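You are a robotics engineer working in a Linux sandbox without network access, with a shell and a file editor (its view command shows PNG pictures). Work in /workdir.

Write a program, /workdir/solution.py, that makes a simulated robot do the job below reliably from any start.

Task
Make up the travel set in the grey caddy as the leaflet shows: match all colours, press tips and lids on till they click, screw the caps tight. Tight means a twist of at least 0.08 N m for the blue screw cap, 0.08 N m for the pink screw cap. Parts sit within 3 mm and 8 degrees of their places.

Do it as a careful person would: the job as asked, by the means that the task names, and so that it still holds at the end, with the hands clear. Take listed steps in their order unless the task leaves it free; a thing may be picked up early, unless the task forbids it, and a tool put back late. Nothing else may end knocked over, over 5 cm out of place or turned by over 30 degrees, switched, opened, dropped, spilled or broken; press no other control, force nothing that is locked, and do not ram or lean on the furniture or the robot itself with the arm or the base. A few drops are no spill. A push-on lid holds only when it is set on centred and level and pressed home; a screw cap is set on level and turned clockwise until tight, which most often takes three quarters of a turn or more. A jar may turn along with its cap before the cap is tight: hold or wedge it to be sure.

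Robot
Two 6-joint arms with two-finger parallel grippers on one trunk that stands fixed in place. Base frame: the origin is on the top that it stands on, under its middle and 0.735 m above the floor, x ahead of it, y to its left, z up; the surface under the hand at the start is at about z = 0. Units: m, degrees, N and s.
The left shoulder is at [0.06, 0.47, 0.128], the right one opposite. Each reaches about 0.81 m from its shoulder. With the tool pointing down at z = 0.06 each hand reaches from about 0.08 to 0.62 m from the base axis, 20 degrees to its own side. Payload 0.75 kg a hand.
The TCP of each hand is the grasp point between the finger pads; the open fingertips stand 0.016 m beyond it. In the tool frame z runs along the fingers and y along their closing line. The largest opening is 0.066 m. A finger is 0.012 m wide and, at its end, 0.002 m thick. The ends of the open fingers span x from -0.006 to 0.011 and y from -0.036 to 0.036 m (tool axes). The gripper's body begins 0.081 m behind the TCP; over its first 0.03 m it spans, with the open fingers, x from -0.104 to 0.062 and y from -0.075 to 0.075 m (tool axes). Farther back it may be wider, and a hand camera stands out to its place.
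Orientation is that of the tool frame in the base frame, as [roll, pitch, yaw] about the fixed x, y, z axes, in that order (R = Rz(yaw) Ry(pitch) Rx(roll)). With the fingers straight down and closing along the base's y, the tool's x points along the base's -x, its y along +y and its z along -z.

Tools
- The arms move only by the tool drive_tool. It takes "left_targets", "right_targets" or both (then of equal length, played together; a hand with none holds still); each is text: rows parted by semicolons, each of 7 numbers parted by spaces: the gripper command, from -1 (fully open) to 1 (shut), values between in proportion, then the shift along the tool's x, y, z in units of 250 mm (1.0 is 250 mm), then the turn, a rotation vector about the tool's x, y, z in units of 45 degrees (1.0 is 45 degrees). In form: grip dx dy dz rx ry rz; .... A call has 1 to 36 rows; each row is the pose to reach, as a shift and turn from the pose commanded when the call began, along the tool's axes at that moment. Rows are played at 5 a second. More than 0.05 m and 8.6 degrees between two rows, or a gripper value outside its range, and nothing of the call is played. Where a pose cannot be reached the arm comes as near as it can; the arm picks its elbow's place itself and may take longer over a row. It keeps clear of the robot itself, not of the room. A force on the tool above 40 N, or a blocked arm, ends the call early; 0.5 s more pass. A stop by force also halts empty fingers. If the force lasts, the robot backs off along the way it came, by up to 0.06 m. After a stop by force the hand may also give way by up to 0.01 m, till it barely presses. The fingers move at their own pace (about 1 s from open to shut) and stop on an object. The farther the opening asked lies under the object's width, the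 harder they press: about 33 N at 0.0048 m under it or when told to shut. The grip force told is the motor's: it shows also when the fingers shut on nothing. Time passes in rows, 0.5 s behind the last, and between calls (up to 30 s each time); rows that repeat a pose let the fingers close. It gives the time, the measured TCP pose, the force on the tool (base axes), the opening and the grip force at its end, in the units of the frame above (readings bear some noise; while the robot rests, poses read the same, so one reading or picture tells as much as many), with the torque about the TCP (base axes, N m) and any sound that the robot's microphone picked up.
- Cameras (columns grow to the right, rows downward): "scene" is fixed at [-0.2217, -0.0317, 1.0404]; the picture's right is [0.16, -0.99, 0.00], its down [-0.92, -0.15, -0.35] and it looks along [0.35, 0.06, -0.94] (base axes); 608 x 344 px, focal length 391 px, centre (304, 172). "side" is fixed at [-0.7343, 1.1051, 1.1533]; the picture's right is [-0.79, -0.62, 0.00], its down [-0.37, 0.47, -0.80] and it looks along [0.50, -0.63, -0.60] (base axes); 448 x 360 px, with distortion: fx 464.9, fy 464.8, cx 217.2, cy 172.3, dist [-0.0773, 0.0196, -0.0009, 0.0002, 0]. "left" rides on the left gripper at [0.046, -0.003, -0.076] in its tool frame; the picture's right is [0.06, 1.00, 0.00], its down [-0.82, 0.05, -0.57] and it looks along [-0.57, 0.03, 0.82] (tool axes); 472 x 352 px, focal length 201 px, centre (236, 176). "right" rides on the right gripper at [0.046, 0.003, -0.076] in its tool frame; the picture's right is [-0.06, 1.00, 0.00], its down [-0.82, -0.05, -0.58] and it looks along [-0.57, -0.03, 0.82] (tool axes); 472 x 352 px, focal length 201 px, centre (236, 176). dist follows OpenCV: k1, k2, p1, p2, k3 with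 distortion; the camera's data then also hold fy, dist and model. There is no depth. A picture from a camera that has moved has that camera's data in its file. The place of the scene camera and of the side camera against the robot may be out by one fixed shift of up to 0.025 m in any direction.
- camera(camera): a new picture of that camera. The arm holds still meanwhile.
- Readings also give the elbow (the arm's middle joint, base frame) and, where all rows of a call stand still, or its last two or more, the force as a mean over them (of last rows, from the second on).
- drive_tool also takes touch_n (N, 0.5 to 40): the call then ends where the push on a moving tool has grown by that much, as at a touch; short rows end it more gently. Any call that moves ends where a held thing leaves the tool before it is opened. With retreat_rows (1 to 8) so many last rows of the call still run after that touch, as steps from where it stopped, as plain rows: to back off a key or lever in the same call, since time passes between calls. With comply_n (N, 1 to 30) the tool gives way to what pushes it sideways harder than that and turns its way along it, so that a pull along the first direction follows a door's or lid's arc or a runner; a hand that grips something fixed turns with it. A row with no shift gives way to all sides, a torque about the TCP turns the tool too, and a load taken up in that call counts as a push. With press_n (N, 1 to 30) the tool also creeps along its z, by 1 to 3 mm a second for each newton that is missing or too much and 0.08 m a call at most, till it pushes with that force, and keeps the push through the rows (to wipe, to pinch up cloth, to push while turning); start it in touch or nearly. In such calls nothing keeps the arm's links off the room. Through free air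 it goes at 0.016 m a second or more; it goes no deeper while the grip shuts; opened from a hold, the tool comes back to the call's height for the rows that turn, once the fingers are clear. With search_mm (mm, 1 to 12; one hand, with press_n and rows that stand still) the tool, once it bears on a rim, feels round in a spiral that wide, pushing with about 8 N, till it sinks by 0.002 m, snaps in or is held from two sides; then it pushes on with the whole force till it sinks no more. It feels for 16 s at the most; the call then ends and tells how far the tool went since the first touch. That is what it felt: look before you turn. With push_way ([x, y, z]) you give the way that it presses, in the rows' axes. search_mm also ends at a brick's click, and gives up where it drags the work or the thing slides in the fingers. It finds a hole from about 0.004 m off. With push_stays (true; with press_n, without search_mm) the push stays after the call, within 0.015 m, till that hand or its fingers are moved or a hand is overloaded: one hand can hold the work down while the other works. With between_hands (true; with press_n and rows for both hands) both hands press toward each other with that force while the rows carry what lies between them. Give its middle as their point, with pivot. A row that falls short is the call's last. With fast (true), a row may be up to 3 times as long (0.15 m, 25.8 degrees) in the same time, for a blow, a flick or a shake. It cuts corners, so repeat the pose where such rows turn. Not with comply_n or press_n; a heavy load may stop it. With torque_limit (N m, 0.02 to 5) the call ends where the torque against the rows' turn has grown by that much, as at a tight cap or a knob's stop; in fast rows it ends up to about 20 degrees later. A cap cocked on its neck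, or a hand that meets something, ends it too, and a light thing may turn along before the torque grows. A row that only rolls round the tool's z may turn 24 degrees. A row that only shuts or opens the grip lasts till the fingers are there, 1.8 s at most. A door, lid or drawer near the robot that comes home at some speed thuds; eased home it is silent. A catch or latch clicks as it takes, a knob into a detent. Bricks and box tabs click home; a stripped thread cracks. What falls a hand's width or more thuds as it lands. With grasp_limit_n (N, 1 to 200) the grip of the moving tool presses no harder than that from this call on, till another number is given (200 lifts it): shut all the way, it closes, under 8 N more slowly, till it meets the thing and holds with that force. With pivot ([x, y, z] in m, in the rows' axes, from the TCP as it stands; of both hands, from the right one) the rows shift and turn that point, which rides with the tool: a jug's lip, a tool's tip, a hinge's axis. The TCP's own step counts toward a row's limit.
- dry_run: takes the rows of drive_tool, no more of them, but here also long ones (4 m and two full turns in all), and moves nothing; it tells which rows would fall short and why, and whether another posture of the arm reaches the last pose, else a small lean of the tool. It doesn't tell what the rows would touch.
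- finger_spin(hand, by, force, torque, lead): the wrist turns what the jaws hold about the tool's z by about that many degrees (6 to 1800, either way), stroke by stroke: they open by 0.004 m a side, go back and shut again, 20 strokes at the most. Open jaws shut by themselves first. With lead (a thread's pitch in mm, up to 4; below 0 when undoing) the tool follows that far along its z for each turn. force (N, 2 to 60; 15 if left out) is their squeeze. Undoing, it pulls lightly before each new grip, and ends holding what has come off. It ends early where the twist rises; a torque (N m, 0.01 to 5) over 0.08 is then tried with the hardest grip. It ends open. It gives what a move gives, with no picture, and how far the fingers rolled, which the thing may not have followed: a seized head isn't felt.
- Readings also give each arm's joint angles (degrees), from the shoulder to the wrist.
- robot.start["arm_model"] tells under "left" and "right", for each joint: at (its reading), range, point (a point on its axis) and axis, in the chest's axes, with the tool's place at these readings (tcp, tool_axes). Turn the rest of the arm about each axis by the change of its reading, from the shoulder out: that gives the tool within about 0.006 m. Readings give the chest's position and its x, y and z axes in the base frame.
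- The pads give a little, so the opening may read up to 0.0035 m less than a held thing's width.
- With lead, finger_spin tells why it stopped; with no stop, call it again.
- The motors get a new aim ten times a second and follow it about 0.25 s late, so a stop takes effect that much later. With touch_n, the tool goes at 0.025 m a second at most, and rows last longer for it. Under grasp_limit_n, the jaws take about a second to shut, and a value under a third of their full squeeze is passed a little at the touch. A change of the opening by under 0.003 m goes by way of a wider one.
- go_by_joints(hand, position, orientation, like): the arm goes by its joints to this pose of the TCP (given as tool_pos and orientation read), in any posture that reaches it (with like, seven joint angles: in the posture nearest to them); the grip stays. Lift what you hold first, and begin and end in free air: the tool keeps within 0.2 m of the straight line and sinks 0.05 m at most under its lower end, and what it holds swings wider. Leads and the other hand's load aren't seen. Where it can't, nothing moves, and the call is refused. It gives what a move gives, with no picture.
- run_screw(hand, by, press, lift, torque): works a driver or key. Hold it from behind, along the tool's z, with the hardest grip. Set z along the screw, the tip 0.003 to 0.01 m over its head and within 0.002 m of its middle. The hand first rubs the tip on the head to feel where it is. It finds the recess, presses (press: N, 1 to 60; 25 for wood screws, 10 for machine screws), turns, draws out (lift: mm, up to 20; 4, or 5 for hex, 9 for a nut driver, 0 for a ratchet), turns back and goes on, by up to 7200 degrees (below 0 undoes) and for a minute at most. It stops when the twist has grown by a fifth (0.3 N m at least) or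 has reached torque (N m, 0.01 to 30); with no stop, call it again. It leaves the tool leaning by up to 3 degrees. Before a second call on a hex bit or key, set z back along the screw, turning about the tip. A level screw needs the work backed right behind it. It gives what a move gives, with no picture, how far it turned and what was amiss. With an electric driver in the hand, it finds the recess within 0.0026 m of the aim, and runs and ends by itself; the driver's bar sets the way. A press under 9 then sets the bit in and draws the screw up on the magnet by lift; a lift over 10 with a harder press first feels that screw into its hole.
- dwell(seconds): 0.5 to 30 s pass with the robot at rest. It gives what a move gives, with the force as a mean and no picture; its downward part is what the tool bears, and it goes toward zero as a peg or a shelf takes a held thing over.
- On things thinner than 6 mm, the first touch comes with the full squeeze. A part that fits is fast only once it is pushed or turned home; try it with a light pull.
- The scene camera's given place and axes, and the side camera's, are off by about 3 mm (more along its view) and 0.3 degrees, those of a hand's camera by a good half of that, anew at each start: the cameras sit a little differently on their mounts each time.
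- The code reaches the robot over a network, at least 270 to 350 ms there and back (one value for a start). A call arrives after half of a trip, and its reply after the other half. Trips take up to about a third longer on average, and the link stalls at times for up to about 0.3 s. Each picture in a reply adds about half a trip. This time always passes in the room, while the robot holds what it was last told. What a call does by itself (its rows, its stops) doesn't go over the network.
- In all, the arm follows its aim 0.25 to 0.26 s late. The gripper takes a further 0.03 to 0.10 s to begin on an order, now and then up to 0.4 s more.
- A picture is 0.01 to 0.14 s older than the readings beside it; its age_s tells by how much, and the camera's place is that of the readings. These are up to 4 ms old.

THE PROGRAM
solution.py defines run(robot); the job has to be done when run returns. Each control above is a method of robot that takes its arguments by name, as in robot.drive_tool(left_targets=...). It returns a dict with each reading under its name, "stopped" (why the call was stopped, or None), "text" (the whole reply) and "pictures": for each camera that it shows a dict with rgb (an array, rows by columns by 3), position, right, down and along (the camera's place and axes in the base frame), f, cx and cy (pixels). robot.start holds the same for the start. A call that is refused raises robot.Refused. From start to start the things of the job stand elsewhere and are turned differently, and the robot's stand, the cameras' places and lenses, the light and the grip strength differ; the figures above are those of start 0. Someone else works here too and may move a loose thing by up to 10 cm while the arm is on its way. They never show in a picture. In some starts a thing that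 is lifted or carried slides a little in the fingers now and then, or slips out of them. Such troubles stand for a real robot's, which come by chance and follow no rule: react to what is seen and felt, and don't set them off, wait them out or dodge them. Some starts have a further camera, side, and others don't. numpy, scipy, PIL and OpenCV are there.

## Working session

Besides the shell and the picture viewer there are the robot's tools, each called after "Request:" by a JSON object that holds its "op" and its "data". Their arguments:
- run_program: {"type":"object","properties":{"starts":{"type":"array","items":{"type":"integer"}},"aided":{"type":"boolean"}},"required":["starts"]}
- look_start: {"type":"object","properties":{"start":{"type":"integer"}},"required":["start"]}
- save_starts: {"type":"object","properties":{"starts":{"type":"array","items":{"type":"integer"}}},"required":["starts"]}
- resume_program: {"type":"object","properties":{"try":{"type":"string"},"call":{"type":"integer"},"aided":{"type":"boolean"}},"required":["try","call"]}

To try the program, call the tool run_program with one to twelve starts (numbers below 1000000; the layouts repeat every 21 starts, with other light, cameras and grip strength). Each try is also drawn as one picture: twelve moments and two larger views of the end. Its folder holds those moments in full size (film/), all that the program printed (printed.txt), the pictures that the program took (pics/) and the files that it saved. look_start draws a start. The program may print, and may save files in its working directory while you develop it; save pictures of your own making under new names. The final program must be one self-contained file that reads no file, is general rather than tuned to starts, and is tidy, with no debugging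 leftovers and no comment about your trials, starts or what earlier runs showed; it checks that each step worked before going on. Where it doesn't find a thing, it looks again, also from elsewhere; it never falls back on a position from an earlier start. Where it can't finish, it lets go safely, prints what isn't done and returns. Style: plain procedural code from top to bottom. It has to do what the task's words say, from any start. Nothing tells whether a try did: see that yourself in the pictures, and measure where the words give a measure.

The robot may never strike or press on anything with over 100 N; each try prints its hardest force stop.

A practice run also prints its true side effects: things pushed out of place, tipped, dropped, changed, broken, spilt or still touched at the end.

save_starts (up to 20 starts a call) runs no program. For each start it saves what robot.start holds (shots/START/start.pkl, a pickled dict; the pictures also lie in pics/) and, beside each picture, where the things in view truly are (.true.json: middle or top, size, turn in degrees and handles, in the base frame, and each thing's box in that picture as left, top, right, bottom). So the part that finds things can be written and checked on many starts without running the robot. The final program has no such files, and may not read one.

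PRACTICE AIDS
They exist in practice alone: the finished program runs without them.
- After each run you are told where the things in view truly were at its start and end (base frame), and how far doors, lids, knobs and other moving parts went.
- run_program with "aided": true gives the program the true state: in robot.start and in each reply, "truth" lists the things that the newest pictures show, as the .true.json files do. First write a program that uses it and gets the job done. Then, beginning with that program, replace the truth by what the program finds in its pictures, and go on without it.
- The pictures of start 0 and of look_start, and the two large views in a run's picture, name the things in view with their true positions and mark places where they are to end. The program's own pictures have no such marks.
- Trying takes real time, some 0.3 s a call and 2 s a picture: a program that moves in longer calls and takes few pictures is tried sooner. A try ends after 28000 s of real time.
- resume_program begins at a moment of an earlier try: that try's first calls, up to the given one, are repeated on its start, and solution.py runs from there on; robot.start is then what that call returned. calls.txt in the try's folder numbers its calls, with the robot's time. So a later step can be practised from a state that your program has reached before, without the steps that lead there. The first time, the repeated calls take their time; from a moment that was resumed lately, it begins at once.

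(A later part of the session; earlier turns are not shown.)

```bash
cd /workdir; cat src/5_find.py
```

```text
# ---------------------------------------------------------------- finding things

def blobs(view, colour, least=4):
    """Middle (pixels) and area of each patch of this colour."""
    mask = ((tone(view, colour) > 0) & (view['fingers'] == 0)).astype(np.uint8)
    _, _, stats, middles = cv2.connectedComponentsWithStats(mask)
    keep = stats[1:, cv2.CC_STAT_AREA] >= least
    return middles[1:][keep], stats[1:, cv2.CC_STAT_AREA][keep]


def on_level(view, at, height):
    """Where the rays through these pixels meet a level plane."""
    rays = rotated(view['camera'], np.c_[(at - view['middle']) / view['focal'], np.ones(len(at))])
    eye = view['camera'][:3, 3]
    return eye + rays * ((height - eye[Z]) / np.minimum(rays[:, Z], -1e-3))[..., None]


def on_table(points):
    return (points[..., X] > -0.13) & (points[..., X] < 0.52) & (abs(points[..., Y]) < 0.56)


def caddy_in(view, guesses=(), least=0.6):
    """The caddy's pose as this one view has it, found by pairs of its coloured dots; None if it doesn't show."""
    eye, dots, guesses = view['camera'][:3, 3], [], list(guesses)
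    for colour in ('blue', 'pink', 'green'):
        at, areas = blobs(view, colour, 3)
        points = on_level(view, at, CADDY_TOP * MM)
        usual = np.pi * (DOTS[colour][2] * MM * view['focal'] / mapped(inverse(view['camera']), points)[:, Z]) ** 2
        keep = on_table(points) & (areas < 2.5 * usual) & (areas > 0.15 * usual)
        dots += [(np.r_[DOTS[colour][:2], CADDY_TOP] * MM, point) for point in points[keep]]
    for k, (own_a, a) in enumerate(dots):
        for own_b, b in dots[:k]:
            scale = length(own_b - own_a) / length(b - a)
            if 0.82 < scale < 1.22:
                yaw = np.arctan2(*(b - a)[1::-1]) - np.arctan2(*(own_b - own_a)[1::-1])
                guesses.append(shift(*(eye + scale * (a - eye))) @ turn(Z, yaw) @ shift(*-own_a))
    quick = [fit('caddy', guess, [view], (8, 8, 8, 4, 4, 4), reaches=(6, 4), things={}) for guess in guesses]
    best = None
    for trial in sorted(quick, key=lambda trial: -trial['count'])[:3]:
        trial = fit('caddy', trial['pose'], [view], (20, 20, 20, 8, 8, 8), reaches=(5, 3, 3, 2, 1.5), things={})
        if trial['share'] > least and trial['count'] > (best['count'] if best else 70):
            best = trial
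    return best


def calibrate(sightings):
    """Fits both arms' joint errors and camera mounts to sightings of the caddy; gives the caddy's pose."""
    spread = np.r_[[3 * DEG] * 6, [2 * MM] * 3, [0.2 * DEG] * 3, 0.025 * DEG, 0.02 * DEG, 0.12 * DEG, 4 * MM, 4 * MM, 1.5 * MM]
    guess = upright(shift(z=-sightings[0]['pose'][Z, 3]) @ sightings[0]['pose'])

    def adopt(values):
        for hand, own in zip(HANDS, values[:36].reshape(2, 18) * spread):
            arms[hand].update(error=own[:6], mount=arms[hand]['given mount'] @ nudged(pose(), own[6:12]),
                              flex=FLEX + [0, own[12], own[13], own[14], own[14], 0], base=shift(*own[15:]))
        return nudged(guess, [values[36] * 0.05, values[37] * 0.05, 0, 0, 0, values[38] * 0.2])

    def misses(values):
        caddy, result = adopt(values), [values]
        for hand in HANDS:
            own = [s for s in sightings if s['view']['hand'] == hand]
            if own:
                cameras = tool_pose(hand, np.array([s['view']['q'] for s in own])) @ arms[hand]['mount']
                result += [s['scale'] @ offset(camera @ s['seen'], caddy) for s, camera in zip(own, cameras)]
        return np.concatenate(result)

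    for sighting in sightings:
        play_of_joints = jacobian(sighting['view']['hand'], sighting['view']['q'], guess[:3, 3]) * 0.04 * DEG
        doubt = np.linalg.inv(sighting['information'] + np.eye(6)) + play_of_joints @ play_of_joints.T
        sighting['scale'] = np.linalg.cholesky(np.linalg.inv(doubt)).T
    values = least_squares(misses, np.zeros(39), max_nfev=8).x
    values = least_squares(misses, values, loss='soft_l1', max_nfev=10).x
    for sighting, miss in zip(sorted(sightings, key=lambda s: s['view']['hand']), misses(values)[39:].reshape(-1, 6)):
        sighting['miss'] = length(miss)
    return adopt(values)


def balance_colours(views):
    for hand in HANDS:
        colours = np.vstack([view['raw'][::4, ::4][view['fingers'][::4, ::4] == 0] for view in views if view['hand'] == hand])
        plain = colours[(colours.min(1) > 100) & (colours.max(1) < 245) & (colours.min(1) > 0.72 * colours.max(1))]
        cast = np.median(plain / plain.mean(1, keepdims=True), 0)
        arms[hand]['balance'] = cast.max() / cast


def sight_caddy(views, guesses=()):
    sightings = []
    for view in views:
        found = caddy_in(prepare(view), guesses)
        if found:
            sightings.append({**found, 'view': view, 'seen': inverse(view['camera']) @ found['pose']})
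    return sightings


# ---------------------------------------------------------------- finding parts

# Tilts in which each kind of part comes to rest on a level face, and others to try for one that leans on something.
RESTS = {'bottle': ((0, 90), (50,)), 'cap': ((0, 90, 180), ()), 'tip': ((0, 104, 65), ()), 'lid': ((0, 90, 180), (20,)),
         'case': ((0,), ()), 'applicator': ((90,), (0,)), 'mirror': ((90,), (0,)), 'board': ((0,), ())}
# What each board holds upright, and where.
HOLDERS = {'left board': ('applicator', (0, 65, 8)), 'right board': ('mirror', (0, 66, 8))}
HELD_UPRIGHT = ('applicator', 'mirror')
# The turn about its axis that leaves a part as it was; those not named are round.
SYMMETRY = {'bottle': 90, 'case': 360, 'mirror': 360}
# Radii of rings that span the hollow of a cap or lid.
HOLLOW = {'cap': (2.5, 4.5, 6.5, 9.7), 'lid': (2, 5, 8, 10, 11.3, 12.5)}
LOOSE = ('blue bottle', 'pink bottle', 'blue cap', 'pink cap', 'blue tip', 'pink tip', 'green lid', 'case', 'white lid')


def kind(name):
    return name.split()[-1]


def middle_of(name, frame):
    return mapped(frame, SHAPES[name]['centre'])


def ground(points):
    """Height of the table, board or caddy under each point."""
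    heights = np.zeros(points.shape[:-1])
    for name, top in (('left board', BOARD_TOP), ('right board', BOARD_TOP), ('caddy', CADDY_TOP)):
        if name in place:
            over = (abs(mapped(inverse(place[name]), points)[..., :2]) < SHAPES[name]['half'][:2] - 1.5 * MM).all(-1)
            heights[over] = top * MM
    return heights


def dropped(name, frames):
    """The poses, raised or lowered till the thing touches the ground."""
    if name in ('leaflet', 'case', *HOLDERS):
        return frames
    points = mapped(frames, SHAPES[name]['hull'])
    return shift(z=(ground(points) - points[..., Z]).max(-1)) @ frames


def silhouette(view, name):
    mask = np.zeros(view['fingers'].shape, np.uint8)
    local = mapped(inverse(view['camera']) @ place[name], SHAPES[name]['hull'])
    if local[:, Z].min() > 0.02:
        outline = cv2.convexHull(np.round(pixels(view, local)).astype(np.int32))
        cv2.polylines(cv2.fillConvexPoly(mask, outline, 1), [outline], True, 1, 3)
    return mask


def evidence(view, name):
    """What each pixel says for a thing's colour, and whether it has a say at all.

    Pixels that the fingers or other parts account for have none; colour on the leaflet or off the table counts less.
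    """
    if 'plain' not in view:
        at = np.mgrid[:view['fingers'].shape[0]:4, :view['fingers'].shape[1]:4][::-1].reshape(2, -1).T + 1.5
        floor, eye = on_level(view, at, 0), view['camera'][:3, 3]
        plain = on_table(floor)
        if name != 'leaflet':
            near, far = mapped(inverse(place['leaflet']), eye), mapped(inverse(place['leaflet']), floor)
            on_panel = near + (far - near) * (near[Z] / (near[Z] - far[:, Z:]))
            plain &= (far[:, Z] > 0) | (abs(on_panel - SHAPES['leaflet']['centre']) > SHAPES['leaflet']['half'])[:, :2].any(1)
        plain = cv2.resize(plain.reshape(-1, (view['fingers'].shape[1] + 3) // 4).astype(np.float32), view['fingers'].shape[::-1])
        if name != 'leaflet':
            view['plain'] = plain
    say = 1 - view['fingers']
    for other in SEATS:
        if other in place and other != name:
            say &= 1 - silhouette(view, other)
    most = 0.4 + 0.6 * (plain if name == 'leaflet' else view['plain'])
    colour = cv2.dilate(tone(view, SHAPES[name]['colour']), np.ones((3, 3) if name == 'case' else (1, 1)))
    return cv2.merge([np.clip(colour, -0.3 if name == 'case' else -0.8, most) * say, say.astype(np.float32)])


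def coverage(name, frames, views, maps, stride=1):
    """For each pose: how much of the picture speaks for it less how much against it, and how much has a say."""
    stride = 1 if name == 'white lid' else stride
    total, skin = np.zeros(frames.shape[:-2] + (2,)), SHAPES[name]['skin'][::stride]
    shows = rotated(frames, unit(skin[:, 3:]))[..., Z] > (0.5 if name == 'white lid' else -2)
    for view, image in zip(views, maps):
        seen = inverse(view['camera']) @ frames
        local, faces = mapped(seen, skin[:, :3]), rotated(seen, skin[:, 3:])
        sizes = np.maximum(-(faces * local).sum(-1), 0) * shows * (local[..., Z] > 0.03) / np.maximum(local[..., Z], 0.03) ** 3
        weight = stride * view['focal'] ** 2 * length(middle_of(name, seen))[..., None] / 0.25
        total += weight * (sample(image, pixels(view, local)) * sizes[..., None]).sum(-2)
    return total[..., 0], total[..., 1]


def views_on(point, views, things):
    """Indices of the views that have the point in sight."""
    chosen = []
    for k, view in enumerate(views):
        local = mapped(inverse(view['camera']), point)
        inside = (abs(pixels(view, local) - view['middle']) < view['middle'] + 20).all()
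        if local[Z] > 0.03 and inside and not hidden(view, point[None], things)[0]:
            chosen.append(k)
    return chosen


def rest_poses(name):
    """The ways in which a thing may lie, with the middle of what shows in its colour at the origin."""
    if name == 'leaflet':
        return turn(Z, np.arange(-120, -59, 10) * DEG) @ turn(X, 62 * DEG) @ shift(*-SHAPES[name]['skin'][:, :3].mean(0))
    about = SHAPES[name]['skin'][:, :3].mean(0)
    frames = []
    for tilt in sum(RESTS[kind(name)], ()):
        span = 360 if tilt % 180 else {'board': 180, 'mirror': 180, 'bottle': 90}.get(kind(name), 1)
        frames.append(turn(Z, np.arange(0, span, 22.5) * DEG) @ turn(X, tilt * DEG) @ shift(*-about))
    frames = np.concatenate(frames)
    return shift(z=-mapped(frames, SHAPES[name]['hull'])[..., Z].max(-1)) @ frames if name == 'white lid' else frames


def patches(image, level):
    """Middle (pixels) and area of each patch over this level, save the faint ones."""
    _, labels, stats, middles = cv2.connectedComponentsWithStats((image > level).astype(np.uint8))
    return [(middles[k], stats[k, cv2.CC_STAT_AREA]) for k in np.unique(labels[image > max(level, 0.45)])]


def seeds_of(name, views, maps):
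    """Rest poses laid on each patch of the thing's colour."""
    rests = rest_poses(name)
    usual = length(SHAPES[name]['skin'][:, 3:]).sum() / 4
    heights = -mapped(rests, SHAPES[name]['hull'])[..., Z].min(-1)
    if name in ('leaflet', 'case'):
        heights = -rests[:, Z, 3] + 4 * MM * (name == 'case')
    for view, image in zip(views, maps):
        for at, area in patches(image[..., 0], 0.15) + patches(image[..., 0], 0.7) * (name == 'white lid'):
            points = on_level(view, at[None], heights[:, None])[:, 0]
            share = area / usual * (length(points[0] - view['camera'][:3, 3]) / view['focal']) ** 2
            if area >= 5 and 0.08 < share < 6 and on_table(points[0]) and SIDE.get(name.split()[0], 0) * points[0, Y] >= 0:
                frames = shift(*points.T) @ rests
                lifts = (dropped(name, frames) - frames)[:, Z, 3]
                yield points[0] + lifts[0] * UP, dropped(name, shift(*on_level(view, at[None], (heights + lifts)[:, None])[:, 0].T) @ rests)


def improved(name, frame, views, maps):
    """Searches round a pose for one that covers its colour better."""
    rng = np.random.default_rng(0)
    size = SHAPES[name]['half'][:2].min() * 1.4
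    tipping = 0 if name in ('leaflet', *HOLDERS) else 8 * DEG
    spread = np.r_[[min(0.3 * size, 0.02) + 0.002] * 2, 0.003 * (name == 'case'), tipping, tipping, 12 * DEG]
    for scale in (1, 1, 0.7, 0.5, 0.35, 0.25):
        about = pose(position=mapped(frame, SHAPES[name]['skin'][:, :3].mean(0)))
        steps = rng.normal(0, 1, (48, 6)) * spread * scale * rng.integers(0, 2, (48, 2))[:, [0, 0, 0, 1, 1, 0]]
        frames = dropped(name, nudged(about, steps) @ inverse(about) @ frame)
        frame = frames[coverage(name, frames, views, maps, 2)[0].argmax()]
    return frame


def candidates(name, views, count=5):
    """The likeliest poses of a thing, each with the views that show it."""
    maps = [evidence(view, name) for view in views]
    blocking = {other: place[other] for other in ('mast', 'mast foot', 'caddy', 'left base', 'right base')}
    solid = {other: frame for other, frame in all_but(name, 'table', 'caddy', *HOLDERS).items()}
    found = []
    for point, frames in seeds_of(name, views, maps):
        some = views_on(point, views, blocking if name == 'leaflet' else {**blocking, 'leaflet': place['leaflet']})
        gains = coverage(name, frames, [views[k] for k in some], [maps[k] for k in some], 4)[0]
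        for k in np.argsort(-gains)[:3]:
            if gains[k] > 0:
                found.append((gains[k], frames[k], some))
    chosen = []
    for _, frame, some in sorted(found, key=lambda entry: -entry[0]):
        if name != 'leaflet' and distance(mapped(frame, SHAPES[name]['hull']), solid, 0.0).min() < -0.008:
            continue
        if all(length(middle_of(name, frame) - middle_of(name, other)) > 0.012 or frame[:3, Z] @ other[:3, Z] < 0.8 for other, _ in chosen):
            chosen.append((frame, some))
        if len(chosen) == count:
            break
    for frame, some in chosen:
        own, own_maps = [views[k] for k in some], [maps[k] for k in some]
        yield improved(name, frame, own, own_maps), own, own_maps


def centre_of(name, frame):
    return pose(position=middle_of(name, frame))


def may_lean(name, frame, flat=False):
    """Whether anything stands close enough for the part to lean on; a flat part needs something low under its higher side."""
    points = mapped(frame, SHAPES[name]['centre'] + SHAPES[name]['half'] * np.mgrid[-1:1:9j, -1:1:9j, -1:1:9j].reshape(3, -1).T)
    points = points[(points - middle_of(name, frame))[:, :2] @ frame[:2, Z] * frame[Z, Z] * flat <= 0]
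    points[:, Z] = ground(points) + 4.5 * MM
    return distance(points, all_but(name, *(FURNITURE if flat else ())), 0.004).min() < 0.004


def settled(name, frame, leaning):
    """The pose in which a part found about so would rest on a level face; None if it leans too much for that."""
    tilt = min(RESTS[kind(name)][0] + RESTS[kind(name)][1][:kind(name) in HELD_UPRIGHT], key=lambda tilt: abs(tilt * DEG - lean(frame)))
    slack = {'tip': 30, 'applicator': 12, 'mirror': 12, 'cap': 11, 'bottle': 4, 'lid': 13, 'case': 3.5}[kind(name)]
    up = rotated(inverse(frame), UP)
    side = unit(up * [1, 1, 0])
    if kind(name) in ('bottle', 'mirror'):
        side = np.round(side)
    wanted = unit(side * np.sin(tilt * DEG) + UP * np.cos(tilt * DEG))
    about = centre_of(name, frame)
    swing = unit(np.cross(rotated(frame, wanted), UP)) * np.arccos(min(up @ wanted, 1))
    level = nudged(about, np.r_[0, 0, 0, swing]) @ inverse(about) @ frame
    points = mapped(level, SHAPES[name]['hull'])
    lowest = points[points[:, Z] < points[:, Z].min() + 1.5 * MM]
    drop = min(points[:, Z].min() - np.percentile(ground(lowest), (25, 75), method='nearest'), key=abs)
    return None if drop < -6 * MM or leaning and (length(swing) > slack * DEG or drop > 6 * MM) else raised(level, -drop)


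def turned_over(name, frame):
    about = shift(*SHAPES[name]['centre'])
    return frame @ about @ turn(X, np.pi) @ inverse(about)


def wrong_way_round(name, frame, views, uneven=0.22):
    """Whether the views show the hollow of a cap or lid at the other end; the closed end is all of one tone."""
    votes = 0
    for view in views:
        for sign, end in ((-1, frame), (1, turned_over(name, frame))):
            tones, weight = ring_tones(view, end @ turn(X, np.pi), HOLLOW[kind(name)], all_but(name))
            votes += sign * weight * np.clip(np.median(np.ptp(tones, axis=0)) - uneven, -0.1, 0.15)
    return votes > 0


def fit_loose(name, expected, views, reaches):
    """Fits a loose part; one that is found to rest on a level face, or has nothing to lean on, is taken to do so exactly."""
    found = fit(name, expected, views, (4, 4, 2, 6, 6, 8), centre_of(name, expected), reaches=reaches)
    if kind(name) in HOLLOW and wrong_way_round(name, found['pose'], views):
        expected = turned_over(name, expected)
        found = fit(name, expected, views, (4, 4, 2, 6, 6, 8), centre_of(name, expected), turned_over(name, found['pose']))
    leaning = may_lean(name, found['pose'])
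    if leaning and kind(name) == 'lid':
        # A lid has much the same outline whichever way it leans.
        about = centre_of(name, found['pose'])
        tipped = about @ turn(Z, np.arange(0, 360, 60) * DEG) @ turn(X, 22 * DEG) @ shift(*-SHAPES[name]['centre'])
        trials = [fit(name, frame, views, (4, 4, 2, 6, 6, 8), about, reaches=(4, 3, 2, 1.5)) for frame in dropped(name, tipped)]
        trials = [trial for trial in trials if may_lean(name, trial['pose'], flat=True)]
        found = max([found] + trials, key=lambda trial: trial['count'] * trial['share'])
        leaning = may_lean(name, found['pose'], flat=True) and abs(np.sin(lean(found['pose']))) > np.sin(14 * DEG)
    level = settled(name, found['pose'], leaning)
    if level is not None:
        firm = fit(name, level, views, (3, 3, 1.5, 0.2, 0.2, 3), centre_of(name, level), reaches=(4, 3, 2, 1.5))
        if not leaning or firm['count'] > (0.6 if kind(name) in ('tip', *HELD_UPRIGHT) else 0.85) * found['count']:
            found = firm
    if kind(name) not in SYMMETRY:
        found['pose'] = found['pose'] @ turn(Z, -heading(inverse(expected) @ found['pose']))
    return found


def lookalikes(name, frame, views):
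    """Poses that cover the part's colour just as well, as far as their edges make them worth a try."""
    if name == 'case':
        ring = shift(*SHAPES[name]['skin'][:, :3].mean(0))
        spun = upright(frame @ ring) @ turn(Z, np.arange(0, 360, 15) * DEG) @ inverse(ring)
        near = sorted(views, key=lambda view: -len(edges_in_view(name, frame, view, {})[0]) / length(view['camera'][:3, 3] - frame[:3, 3]))
        trials = [fit(name, other, near[:4], (2, 2, 2, 8, 8, 8), frame @ ring, reaches=(5, 4, 2), things={}) for other in spun]
        return [trial['pose'] for trial in sorted(trials, key=lambda trial: -trial['share'])[:2]]
    return [frame]


def locate(name, views):
    """The best fit of a loose part anywhere in these views, or None."""
    best = None
    for frame, own, maps in [(other, own, maps) for frame, own, maps in candidates(name, views, {'case': 2, 'white lid': 10}.get(name, 5))
                             for other in lookalikes(name, frame, own)]:
        found = fit_loose(name, frame, own, (4, 3, 2, 1.5))
        gain, area = coverage(name, found['pose'], own, maps)
        found.update(merit=max(gain, 0) * found['share'] ** 2, filled=gain / (area + 1e-6), views=len(own))
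        if not best or found['merit'] > best['merit']:
            best = found
    return best


def locate_holder(board, views, least=-1):
    """Finds a board with its part in the holder, if over the least share of that part shows there; tells whether it does."""
    name, spot = HOLDERS[board]
    frames = [frame @ turn(Z, quarter * DEG) for frame, _, _ in candidates(board, views, 2) for quarter in (0, 90)]
    trials = [fit(board, frame, views, (15, 15, 1, 0.2, 0.2, 8), reaches=(14, 10, 6, 4, 2)) for frame in frames]
    trials += [fit(board, place[board], views, (5, 5, 1, 0.2, 0.2, 3), reaches=(6, 4, 2))] if board in place else []
    if not trials:
        return False
    best = max(trials, key=lambda trial: trial['count'])
    frames = [upright(best['pose']) @ turn(Z, half * DEG) @ shift(z=-best['pose'][Z, 3]) for half in (0, 180)]
    held = [fit(name, frame @ shift(*np.array(spot) * MM), views, (2, 2, 1, 1, 1, 2), reaches=(4, 3, 2, 1.5)) for frame in frames]
    k = int(held[1]['count'] > held[0]['count'])
    dbg('  holder', name, held[k]['share'], held[k]['count'], held[k]['pose'])
    if held[k]['count'] <= least * max(held[k]['total'], 100):
        return False
    place[board], place[name], status[name] = frames[k], held[k]['pose'], 'loose'
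    return True


def locate_fixtures(views):
    """Finds the leaflet, the boards and what these hold; tells whether the leaflet showed."""
    def fitted(frame):
        return fit('leaflet', frame, views, (8, 8, 1, 0.3, 0.3, 3), reaches=(8, 6, 4, 3, 2))

    best = fitted(place['leaflet'])
    around = shift(*np.mgrid[0:0.05:0.02, -0.05:0.06:0.025, 0:1].reshape(3, -1)) @ place['leaflet']
    for frame in [frame for frame, _, _ in candidates('leaflet', views, 3)] + list(around):
        picture = pose(position=mapped(frame, SHAPES['leaflet']['skin'][:, :3].mean(0)))
        turned = picture @ turn(Z, np.arange(-102, -77, 4) * DEG - heading(frame)) @ inverse(picture) @ frame
        best = max([best, *map(fitted, turned)], key=lambda trial: trial['count'])
        if best['share'] > 0.55:
            break
    dbg('  leaflet', best['share'], best['count'])
    place['leaflet'] = fitted(best['pose'])['pose']
    for view in views:
        view.pop('plain', None)
    for board in HOLDERS:
        locate_holder(board, views)
    return best['share'] > 0.4
```

```bash
cd /workdir; sed -n 1,420p src/7_handle.py
```

```text
# ---------------------------------------------------------------- keeping track

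# Per part: what it goes into or onto, where it sits there, and how far that lies under the mouth.
SEATS = {'blue bottle': ('caddy', (*POCKETS['blue bottle'], 8), 20), 'pink bottle': ('caddy', (*POCKETS['pink bottle'], 8), 20),
         'blue tip': ('blue bottle', (0, 0, 59), 7), 'pink tip': ('pink bottle', (0, 0, 59), 7),
         'blue cap': ('blue bottle', (0, 0, 55), 13.5), 'pink cap': ('pink bottle', (0, 0, 55), 13.5),
         'case': ('caddy', (*POCKETS['case'], 22), 6),
         'green lid': ('case', (*WELLS['green lid'], 9), 8), 'white lid': ('case', (*WELLS['white lid'], 9), 8),
         'mirror': ('caddy', (*POCKETS['mirror'], 10), 18), 'applicator': ('caddy', (*POCKETS['applicator'], 8), 20)}
SNAPPING = ('tip', 'lid')
SEARCH_GRID = np.mgrid[0:0.37:0.18, -0.425:0.43:0.17, 0:1].reshape(3, -1).T

# How each part stands: 'lost', 'loose', 'started' (in its seat, but not home or not fast) or 'done'.
status = {}


def seat_of(name):
    host, spot, _ = SEATS[name]
    return place[host] @ shift(*np.array(spot) * MM)


def turn_in_seat(name):
    """The nearest turn about its axis with which the part fits its seat."""
    angle, step = heading(inverse(seat_of(name)) @ place[name]), SYMMETRY.get(kind(name), 0) * DEG
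    return np.round(angle / step) * step if step else angle


def move_with_riders(name, frame):
    for rider, (host, _, _) in SEATS.items():
        if host == name and status[rider] in ('started', 'done'):
            move_with_riders(rider, frame @ inverse(place[name]) @ place[rider])
    place[name] = pose(Rotation.from_matrix(frame[:3, :3]).as_matrix(), frame[:3, 3])


def refit_caddy(view, riders=()):
    """Finds the caddy again, near its place or wherever it has got to; tells whether it showed."""
    before, trials = place['caddy'], []
    for afar in (False, True):
        if afar:
            found = trials[0]['share'] < 0.65 and caddy_in(view, least=0.35)
            if not found:
                break
            move_with_riders('caddy', found['pose'])
        level = upright(raised(place['caddy'], -place['caddy'][Z, 3]))
        trials.append(fit('caddy', level, [view], (3, 3, 1, 0.4, 0.4, 2), start=place['caddy'], reaches=(8, 5, 3, 2, 1.5), riders=riders))
        dbg('  caddy', afar, trials[-1]['share'], trials[-1]['count'], trials[-1]['move'])
    found = max(trials, key=lambda trial: trial['count'])
    shown = (found['share'] - 0.4) * found['count'] > 7
    session['astray'] = not shown and (session['astray'] or found['total'] > 60)
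    move_with_riders('caddy', found['pose'] if shown else before)
    return shown


def sight_seat(name, view):
    """Finds the caddy and, within the play of its pocket, what the part goes onto; tells whether they showed."""
    hosts = {SEATS[name][0]} - {'caddy'}
    if not refit_caddy(view, hosts):
        return False
    for host in hosts:
        found = fit(host, seat_of(host) @ turn(Z, turn_in_seat(host)), [view], (0.25, 0.25, 0.1, 0.5, 0.5, 0.5), reaches=(4, 3, 2, 1.5))
        dbg('  host', host, found['share'], found['count'], found['move'])
        move_with_riders(host, found['pose'])
    return True


def height_in_seat(name, view):
    """How far above home the part stands in its seat; None if it doesn't show there."""
    if name not in session['offered'] or status.get(SEATS[name][0], 'done') != 'done' or not sight_seat(name, view):
        return None
    seat = seat_of(name) @ turn(Z, turn_in_seat(name))
    if edge_on(name, seat, view):
        return None
    sliding = kind(name) not in ('cap', *SNAPPING)
    sway = 2 if sliding else 0.7
    trials = [fit(name, raised(seat, height * MM), [view], (0.4, 0.4, 1.5, sway, sway, 0.6), reaches=(3, 2, 1.5))
              for height in np.arange(0, 0.75 * SEATS[name][2], 3)]
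    found = max(trials, key=lambda trial: trial['count'] * trial['share'])
    if sliding and found['count'] * found['share'] < 1.3 * trials[0]['count'] * trials[0]['share'] + 4:
        found = trials[0]
    free = fit(name, found['pose'], [view], (3, 3, 3, 6, 6, 6), centre_of(name, found['pose']), reaches=(6, 4, 3, 2, 1.5))
    dbg('  in seat', name, found['share'], found['count'], 'free', free['count'], free['move'], offset(found['pose'], seat) / [MM, MM, MM, DEG, DEG, DEG])
    frame = found['pose']
    shown = found['share'] > (0.55 if sliding else 0.4) and found['count'] > 8 and free['count'] < 1.4 * found['count'] + 8
    if kind(name) == 'tip':
        # A bare neck has much the outline of a tip, but its bore is dark and it lacks the nozzle.
        (bore, rim), weight = ring_tones(view, raised(seat, 7 * MM), (2.5, 6.2), all_but(name))
        gain, area = coverage(name, seat, [view], [evidence(view, name)])
        frame = frame if shown else raised(seat, 2 * MM)
        shown = (np.median(rim) - np.median(bore) < 0.31 if weight else shown) and gain > -0.6 * area - 8
        dbg('  bare', np.median(rim) - np.median(bore), weight, gain, area)
    if not shown:
        return None
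    move_with_riders(name, frame)
    return frame[Z, 3] - seat[Z, 3]


def judge(name, view, leeway=3.5):
    """Sets the part's status if it shows in its seat; tells whether it does."""
    height = height_in_seat(name, view)
    if height is not None:
        home_will_do = kind(name) not in ('cap', *SNAPPING)
        status[name] = 'done' if name in session['fast'] or home_will_do and height < leeway * MM else 'started'
    return height is not None


def convincing(found):
    return bool(found) and found['share'] > max(0.5, 0.95 - found['filled']) and found['filled'] > 0.2 and found['count'] > 12


def review(name, view):
    """Brings a loose part's place up to date as far as this view shows it; tells whether it lay as thought."""
    frames = shift(*np.mgrid[-10:11:2, -10:11:2, 0:1].reshape(3, -1) * MM) @ place[name]
    starts = [place[name]] + [frames[coverage(name, frames, [view], [evidence(view, name)], 3)[0].argmax()]] * (name != 'mirror')
    trials = [fit(name, frame, [view], (3, 3, 1, 0.5, 0.5, 2), centre_of(name, frame), reaches=(4, 3, 2, 1.5)) for frame in starts]
    found = trials[0] if trials[0]['share'] > 0.65 else max(trials, key=lambda trial: trial['count'])
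    dbg('  review', name, found['share'], found['count'], offset(found['pose'], place[name])[:3] / MM)
    if trials[0]['total'] < 12:
        return True
    if found['share'] > 0.45:
        place[name] = found['pose']
        return True
    found = locate(name, [view])
    if convincing(found):
        place[name] = found['pose']
    else:
        status[name] = 'lost'
    return False


def review_around(point, view):
    """Reviews the loose parts near the point; tells whether they all lay as thought."""
    held = arms[view['hand']]['part']
    near = [name for name in SEATS if status[name] == 'loose' and name != held and length((place[name][:3, 3] - point)[:2]) < 0.13]
    return all([review(name, view) for name in near])


def mirror_by_corners(view, expected, track):
    """Edge-on, the held mirror is a strip with a step in tone at each corner; these tell how it sits within its plane."""
    def corners(frames):
        local = mapped(inverse(view['camera']) @ frames, np.array([(-24, 0, 0), (24, 0, 0), (24, 0, 58), (-24, 0, 58)]) * MM)
        at = pixels(view, local)
        picks = np.stack([at[..., 1].argmin(-1), length(local).argmin(-1), at[..., 1].argmax(-1)], -1)
        return np.take_along_axis(at, picks[..., None], -2)

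    rows = np.arange(len(view['rgb']))
    line = np.c_[np.interp(rows, *corners(expected).T[::-1]), rows]
    tones = sum(sample(view['rgb'], line + [k, 0]) for k in (-1, 0, 1)) / 3
    drops = length(np.roll(tones, 1, 0) + np.roll(tones, 2, 0) - np.roll(tones, -1, 0) - np.roll(tones, -2, 0)) / 2
    steps = np.clip((drops - 16) / 16, 0, 1) * (drops >= np.roll(drops, 1)) * (drops > np.roll(drops, -1))
    nearby = (steps * np.exp(-((rows[:, None] - rows) / 2.2) ** 2)).max(1)
    moves = np.mgrid[-3.75:22:0.75, -8:8.1:0.8, -24:24.1:1.2].reshape(3, -1)
    frames = track @ shift(moves[0] * MM, 0, moves[1] * MM) @ turn(Y, moves[2] * DEG) @ inverse(track) @ expected
    ends = corners(frames)[..., 1]
    crossed = (np.interp(ends[:, 1:] - 5, rows, np.cumsum(steps)) - np.interp(ends[:, :2] + 6, rows, np.cumsum(steps))).clip(0).sum(1)
    oddness = np.log1p((moves.T / [3, 1.2, 2.5]) ** 2).sum(1)
    merit = np.interp(ends, rows, nearby).sum(1) - 0.5 * crossed - 0.17 * oddness + 0.45 * (oddness < 0.01)
    dbg('  corners', moves[:, merit.argmax()], merit.max(), np.interp(ends[merit.argmax()], rows, nearby), crossed[merit.argmax()])
    return frames[merit.argmax()]


def refit_held(hand, view, way=-UP, slides=(3, 6, 9), swings=()):
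    """Follows the held part. It may have slid this way or turned in the fingers, but that counts only if it fits far better."""
    arm = arms[hand]
    name, expected, across = arm['part'], view['tool'] @ arm['anchor'], view['tool'][:3, Y]
    pivot = view['tool'] @ shift(PAD_MIDDLE, 0, 0.011)
    way = unit(way - across * (way @ across))
    track = pose(np.c_[way, across, np.cross(way, across)], pivot[:3, 3])
    if edge_on(name, expected, view):
        expected, slides, swings = mirror_by_corners(view, expected, track), (), ()
        arm['anchor'] = inverse(view['tool']) @ expected
    best = fit(name, expected, [view], (0.3, 0.3, 0.1, 0.1, 0.2, 0.3), pivot, reaches=(3, 2, 1.5))
    dbg('  held', name, best['share'], best['count'], best['move'])
    slid = [fit(name, shift(*way * slide * MM) @ expected, [view], (2, 0.3, 0.3, 0.1, 0.2, 0.3), track, reaches=(4, 3, 2, 1.5))
            for slide in slides]
    swung = [fit(name, expected, [view], (2, 0.3, 4, 0.2, 6, 1), pivot, pivot @ turn(Y, swing * DEG) @ inverse(pivot) @ best['pose'], (7, 5, 3, 2, 1.5))
             for swing in swings]
    axle = pose(expected[:3, :3], pivot[:3, 3])
    rolled = [fit(name, expected, [view], (0.5, 0.3, 0.3, 0.3, 0.3, 5), axle, axle @ turn(Z, roll * DEG) @ inverse(axle) @ expected, (7, 5, 3, 2, 1.5))
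              for roll in (-8, 0, 8) if name == 'case']
    jumped = []
    if best['share'] < 0.15 and name != 'mirror':
        moves = np.mgrid[-45:46:15, -10:11:2, -8:9:2].reshape(3, 7, -1)
        frames = pivot @ shift(moves[1] * MM, 0, moves[2] * MM) @ turn(Y, moves[0] * DEG) @ inverse(pivot) @ expected
        picks = coverage(name, frames, [view], [evidence(view, name)], 3)[0].argmax(1)
        jumped = [fit(name, expected, [view], (5, 0.3, 5, 0.3, 20, 1), pivot, row[k]) for row, k in zip(frames, picks)]
    for trials, least, better in ((slid, 0.5, 1.3), (rolled, 0.4, 1.1), (swung, 0.72, 1.3), (jumped, 0.6, 4)):
        found = max(trials, key=lambda trial: trial['count'] * trial['share'], default=best)
        if found['share'] > least and found['count'] > better * best['count'] + 5:
            dbg('  SLID', found['share'], found['count'], offset(found['pose'], expected) / [MM, MM, MM, DEG, DEG, DEG])
            best, arm['anchor'] = found, inverse(view['tool']) @ found['pose']
    place[name], arm['hold'] = best['pose'], inverse(view['tool']) @ best['pose']


def sideways(hand):
    """The level direction along the finger pads."""
    return unit(np.cross(tool_pose(hand)[:3, Y], UP))


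def side_looks(hand, tool):
    """Views from either side of a tool pose, which itself has the mirror edge-on."""
    for side in (1, -1):
        goal = overhead(hand, tool @ shift(y=0.05 * side), arms[hand]['opening'])
        if within_range(goal) and plan_path(hand, arms[hand]['q'], goal, arms[hand]['opening']):
            travel(hand, goal)
            yield look(hand)


def look_at(point, taken):
    """A new view of the point, or None if no hand gets there."""
    for hand, q in viewpoints(point, taken)[:4]:
        try:
            park(other_hand(hand))
            travel(hand, q, OPEN)
            stay(hand)
            return look(hand)
        except Trouble:
            continue
    return None


def hunt_caddy():
    last, views = place['caddy'][:3, 3], []
    for point in [last] * 3 + sorted(SEARCH_GRID, key=lambda point: length(point - last)):
        view = look_at(point, views)
        if view and refit_caddy(view):
            return
        views += [view] * bool(view)
    raise Trouble('the caddy is not to be seen')


def hunt(name):
    """Looks for a lost part from several sides: first round where it last was, then all over the table."""
    last = middle_of(name, dropped(name, place[name])) if name in place else place['caddy'][:3, 3]
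    points = [last] * 3 + sorted(SEARCH_GRID, key=lambda point: length(point - last))
    views, checked = [], [last]
    while points:
        point = points.pop(0)
        view = look_at(point, sum(session['vain'][name], views))
        if not view:
            continue
        views.append(view)
        if length(point - place['caddy'][:3, 3]) < 0.15 and judge(name, view):
            return
        review_around(point, view)
        if len(views) > 1 and any(part == name and locate_holder(board, views[-3:], 0.5) for board, (part, _) in HOLDERS.items()):
            return
        found = locate(name, views)
        dbg('  hunt', name, point / MM, found and (middle_of(name, found['pose']) / MM, found['share'], found['filled'], found['count'], found['views']))
        if convincing(found) and found['views'] > 1:
            place[name], status[name] = found['pose'], 'loose'
            session['fast'].discard(name)
            session['offered'].discard(name)
            return
        if found and found['share'] > 0.35 and length(middle_of(name, found['pose']) - checked).min() > 0.03:
            checked.append(middle_of(name, found['pose']))
            points[:0] = checked[-1:] * 2
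    session['vain'][name].append([{'camera': view['camera']} for view in views])
    raise Trouble('the %s is not to be seen' % name)


# ---------------------------------------------------------------- handling parts

# Per kind of part, on its way in: its tilt, how far its low edge starts short of the wall, how far that edge stands out,
# the push against the wall, how deep it is led then, the least depth at which it is truly in, and where its corner points.
ENTRIES = {'bottle': (9, 2.2, 16, 1.0, 5, 15, 45), 'tip': (13, 1.6, 4.2, 0.7, 5, 3, 0), 'cap': (5, -1.2, 11, 0.5, 8, 4.7, 0),
           'case': (7, 2.5, 33, 1.0, 5, 3.3, 45), 'lid': (7, -2, 14.5, 0.9, 5, 3.5, 0),
           'mirror': (13, 4.2, 22.6, 0.9, 5, 10, 25), 'applicator': (12, 2, 5.9, 0.8, 5, 13, 0)}
ENTRY_UNITS = np.array([DEG, MM, MM, 1, MM, MM, DEG])
CAP_PINCH, CAP_OPENING, CAP_STEP = (-2.5, 21, 8, 23), 0.034, 24 * DEG
# A running cap's twist reads about this much, give or take the scatter. It is tight when the last readings lie that far beyond, in sum.
RUNNING_TWIST, TWIST_SCATTER, TIGHT_TWIST = 0.06, 0.05, 0.125


def grasp_pose(name, plan):
    """The tool pose of the grasp. A lying tip is taken a little lower, as a pinch above its middle squeezes it out."""
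    lying_tip = kind(name) == 'tip' and lean(place[name]) > 45 * DEG
    return raised(place[name] @ inverse(hold_of(plan['pinch'], plan['slant'], plan['spin'])), -1.5 * MM * lying_tip)


def between_pads(name, hold, plan):
    """A part's pose in the tool once the pads have squared it up."""
    pinch = np.array([plan['pinch'][0], 0, plan['pinch'][1]]) * MM
    own = rotated(inverse(hold), [0, 1, 0]) * [1, 1, 0]
    if kind(name) in ('bottle', 'mirror'):
        own = np.round(own)
    twist = np.cross(rotated(hold, unit(own)), [0, 1, 0])
    return nudged(hold @ shift(*pinch), np.r_[0, -mapped(hold, pinch)[Y], 0, twist]) @ shift(*-pinch)


def sight_part(name, views):
    """Finds the part again in the close views on the way to it; those from before it has moved are dropped."""
    if status[name] == 'started':
        seen = any([height_in_seat(name, view) is not None for view in views])
    else:
        found = fit_loose(name, place[name], views, (7, 5, 3, 2, 1.5))
        if len(views) > 1 and name != 'mirror':
            kept = fit(name, found['pose'], views[-1:], (0.5, 0.5, 0.5, 0.2, 0.2, 0.5), centre_of(name, found['pose']), reaches=(3, 2, 1.5))
            latest = fit_loose(name, found['pose'], views[-1:], (9, 7, 5, 3, 2, 1.5))
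            if latest['count'] > 1.35 * kept['count'] + 8:
                dbg('  MOVED', kept['count'], latest['count'])
                found, views[:] = latest, views[-1:]
        dbg('  loose', name, found['share'], found['count'], offset(found['pose'], place[name]) / [MM, MM, MM, DEG, DEG, DEG], 'tilt', lean(found['pose']) / DEG)
        seen = found['share'] > 0.4
        place[name] = found['pose'] if seen else place[name]
    if not seen:
        status[name] = 'lost'
        raise Trouble('the %s is not where it was' % name)


def squeeze(hand, name):
    """Shuts the fingers all the way; they touch a tip lightly first, so as not to flick it away."""
    for force in (5, 200) if kind(name) == 'tip' else (200,):
        play(hand, [arms[hand]['aim']], 0.0, grasp_limit_n=force)
        dbg('    squeeze', force, arms[hand]['width'] / MM, arms[hand]['push'])


def shut_on(name, plan):
    """Shuts the fingers; where they catch a wider rim under the place meant, they try again a little farther up the part."""
    hand = plan['hand']
    arm = arms[hand]
    squeeze(hand, name)
    if arm['width'] / MM > plan['pinch'][3] + 1.5 and kind(name) in ('tip', 'case'):
        dbg('  gripped', arm['width'] / MM)
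        stay(hand, plan['opening'])
        glide(hand, shift(*0.002 * place[name][:3, Z]) @ tool_pose(hand))
        sight_part(name, [look(hand)])
        squeeze(hand, name)
    dbg('  gripped', arm['width'] / MM)
    if not -4 < arm['width'] / MM - plan['pinch'][3] < 1.5 or arm['width'] < 0.3 * MM:
        status[name] = 'lost'
        if arm['width'] < MM:
            session['offered'].discard(name)
        raise Trouble('the fingers have missed the %s' % name)
    hold = between_pads(name, inverse(tool_pose(hand)) @ place[name], plan)
    dbg('  hold', offset(hold, hold_of(plan['pinch'], plan['slant'], plan['spin'])) / [MM, MM, MM, DEG, DEG, DEG])
    arm.update(part=name, hold=hold, anchor=hold, grip=arm['width'], origin=place[name])


def grip(name, plan):
    """Closes in on the part, looking again at each stage, and shuts the fingers on it."""
    hand, planned = plan['hand'], grasp_pose(name, plan)
    session['tried'].append((name, planned))
    park(other_hand(hand))
    travel(hand, overhead(hand, planned @ shift(z=-0.04), plan['opening']), plan['opening'])
    view = look(hand)
    if length(place[name][:3, 3] - place['caddy'][:3, 3]) < 0.14:
        refit_caddy(view)
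    if not review_around(place[name][:3, 3], view):
        raise Trouble('things near the %s have moved' % name)
    views = list(side_looks(hand, planned @ shift(z=-0.04))) if name == 'mirror' else []
    travel(hand, joints_for(hand, grasp_pose(name, plan) @ shift(z=-0.04)))
    for back in (0.016, 0):
        views.append(look(hand))
        sight_part(name, views)
        change = offset(grasp_pose(name, plan), planned)
        if length(change[:3]) > 0.015 or length(change[3:]) > 12 * DEG:
            raise Trouble('the %s lies otherwise than it seemed' % name)
        glide(hand, grasp_pose(name, plan) @ shift(z=-back))
    for tries in (3, 2):
        trim(hand, grasp_pose(name, plan), [PAD_MIDDLE, 0, 0.012], 0.9 * MM, tries)
        landed = touching(hand)
        if landed:
            glide(hand, raised(tool_pose(hand), 0.001), free=False)
        sight_part(name, views + [look(hand)])
        miss = length((grasp_pose(name, plan) - tool_pose(hand))[:3, 3])
        if landed or miss < 1.5 * MM or miss > 0.006:
            break
    if arms[hand]['push'] > 9 or miss > 0.006:
        raise Trouble('the fingers do not get round the %s' % name)
    shut_on(name, plan)


def open_up(hand, opening):
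    follow(hand, arms[hand]['q'][None], free=False)
    arms[hand]['part'] = None
    stay(hand, opening)


def let_go(hand, opening):
    open_up(hand, opening)
    glide(hand, raised(tool_pose(hand), 0.04))


def set_down(hand, goal):
    """Leaves the held part at the goal."""
    arm = arms[hand]
    name = arm['part']
    travel(hand, overhead(hand, raised(goal, 0.035) @ inverse(arm['hold']), arm['width']))
    view = look(hand)
    refit_held(hand, view)
    if not review_around(goal[:3, 3], view) and distance(mapped(goal, SHAPES[name]['hull']), all_but(name, 'table', *HOLDERS), 0.02).min() < 0.02:
        raise Trouble('the place for the %s is taken' % name)
    travel(hand, joints_for(hand, raised(goal, 0.035) @ inverse(arm['hold'])))
    for level in (20, 8, 4, 0.5, -1.5, -3):
        if level > 4:
            glide(hand, raised(goal, level * MM) @ inverse(arm['hold']), 0.04)
        else:
            bear(hand, raised(goal, level * MM), -UP, 2)
        dbg('  down', offset(place[name], goal) / [MM, MM, MM, DEG, DEG, DEG], arm['push'])
        if arm['push'] > np.clip(level, 2.5, 6):
            break
    let_go(hand, min(arm['width'] + 0.012, OPEN))
    place[name] = goal
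    session['offered'].discard(name)
    review(name, look(hand))


def mouth_of(name, plan):
    return shift(*plan.get('aside', ())) @ seat_of(name) @ shift(z=SEATS[name][2] * MM) @ turn(Z, plan['turn'])


def sunk(name):
    return seat_of(name)[Z, 3] + SEATS[name][2] * MM - place[name][Z, 3]


def leaning(mouth, way, back, height, tilt):
    return nudged(mouth, np.r_[height * UP - back * way, tilt * np.cross(UP, way)])
```

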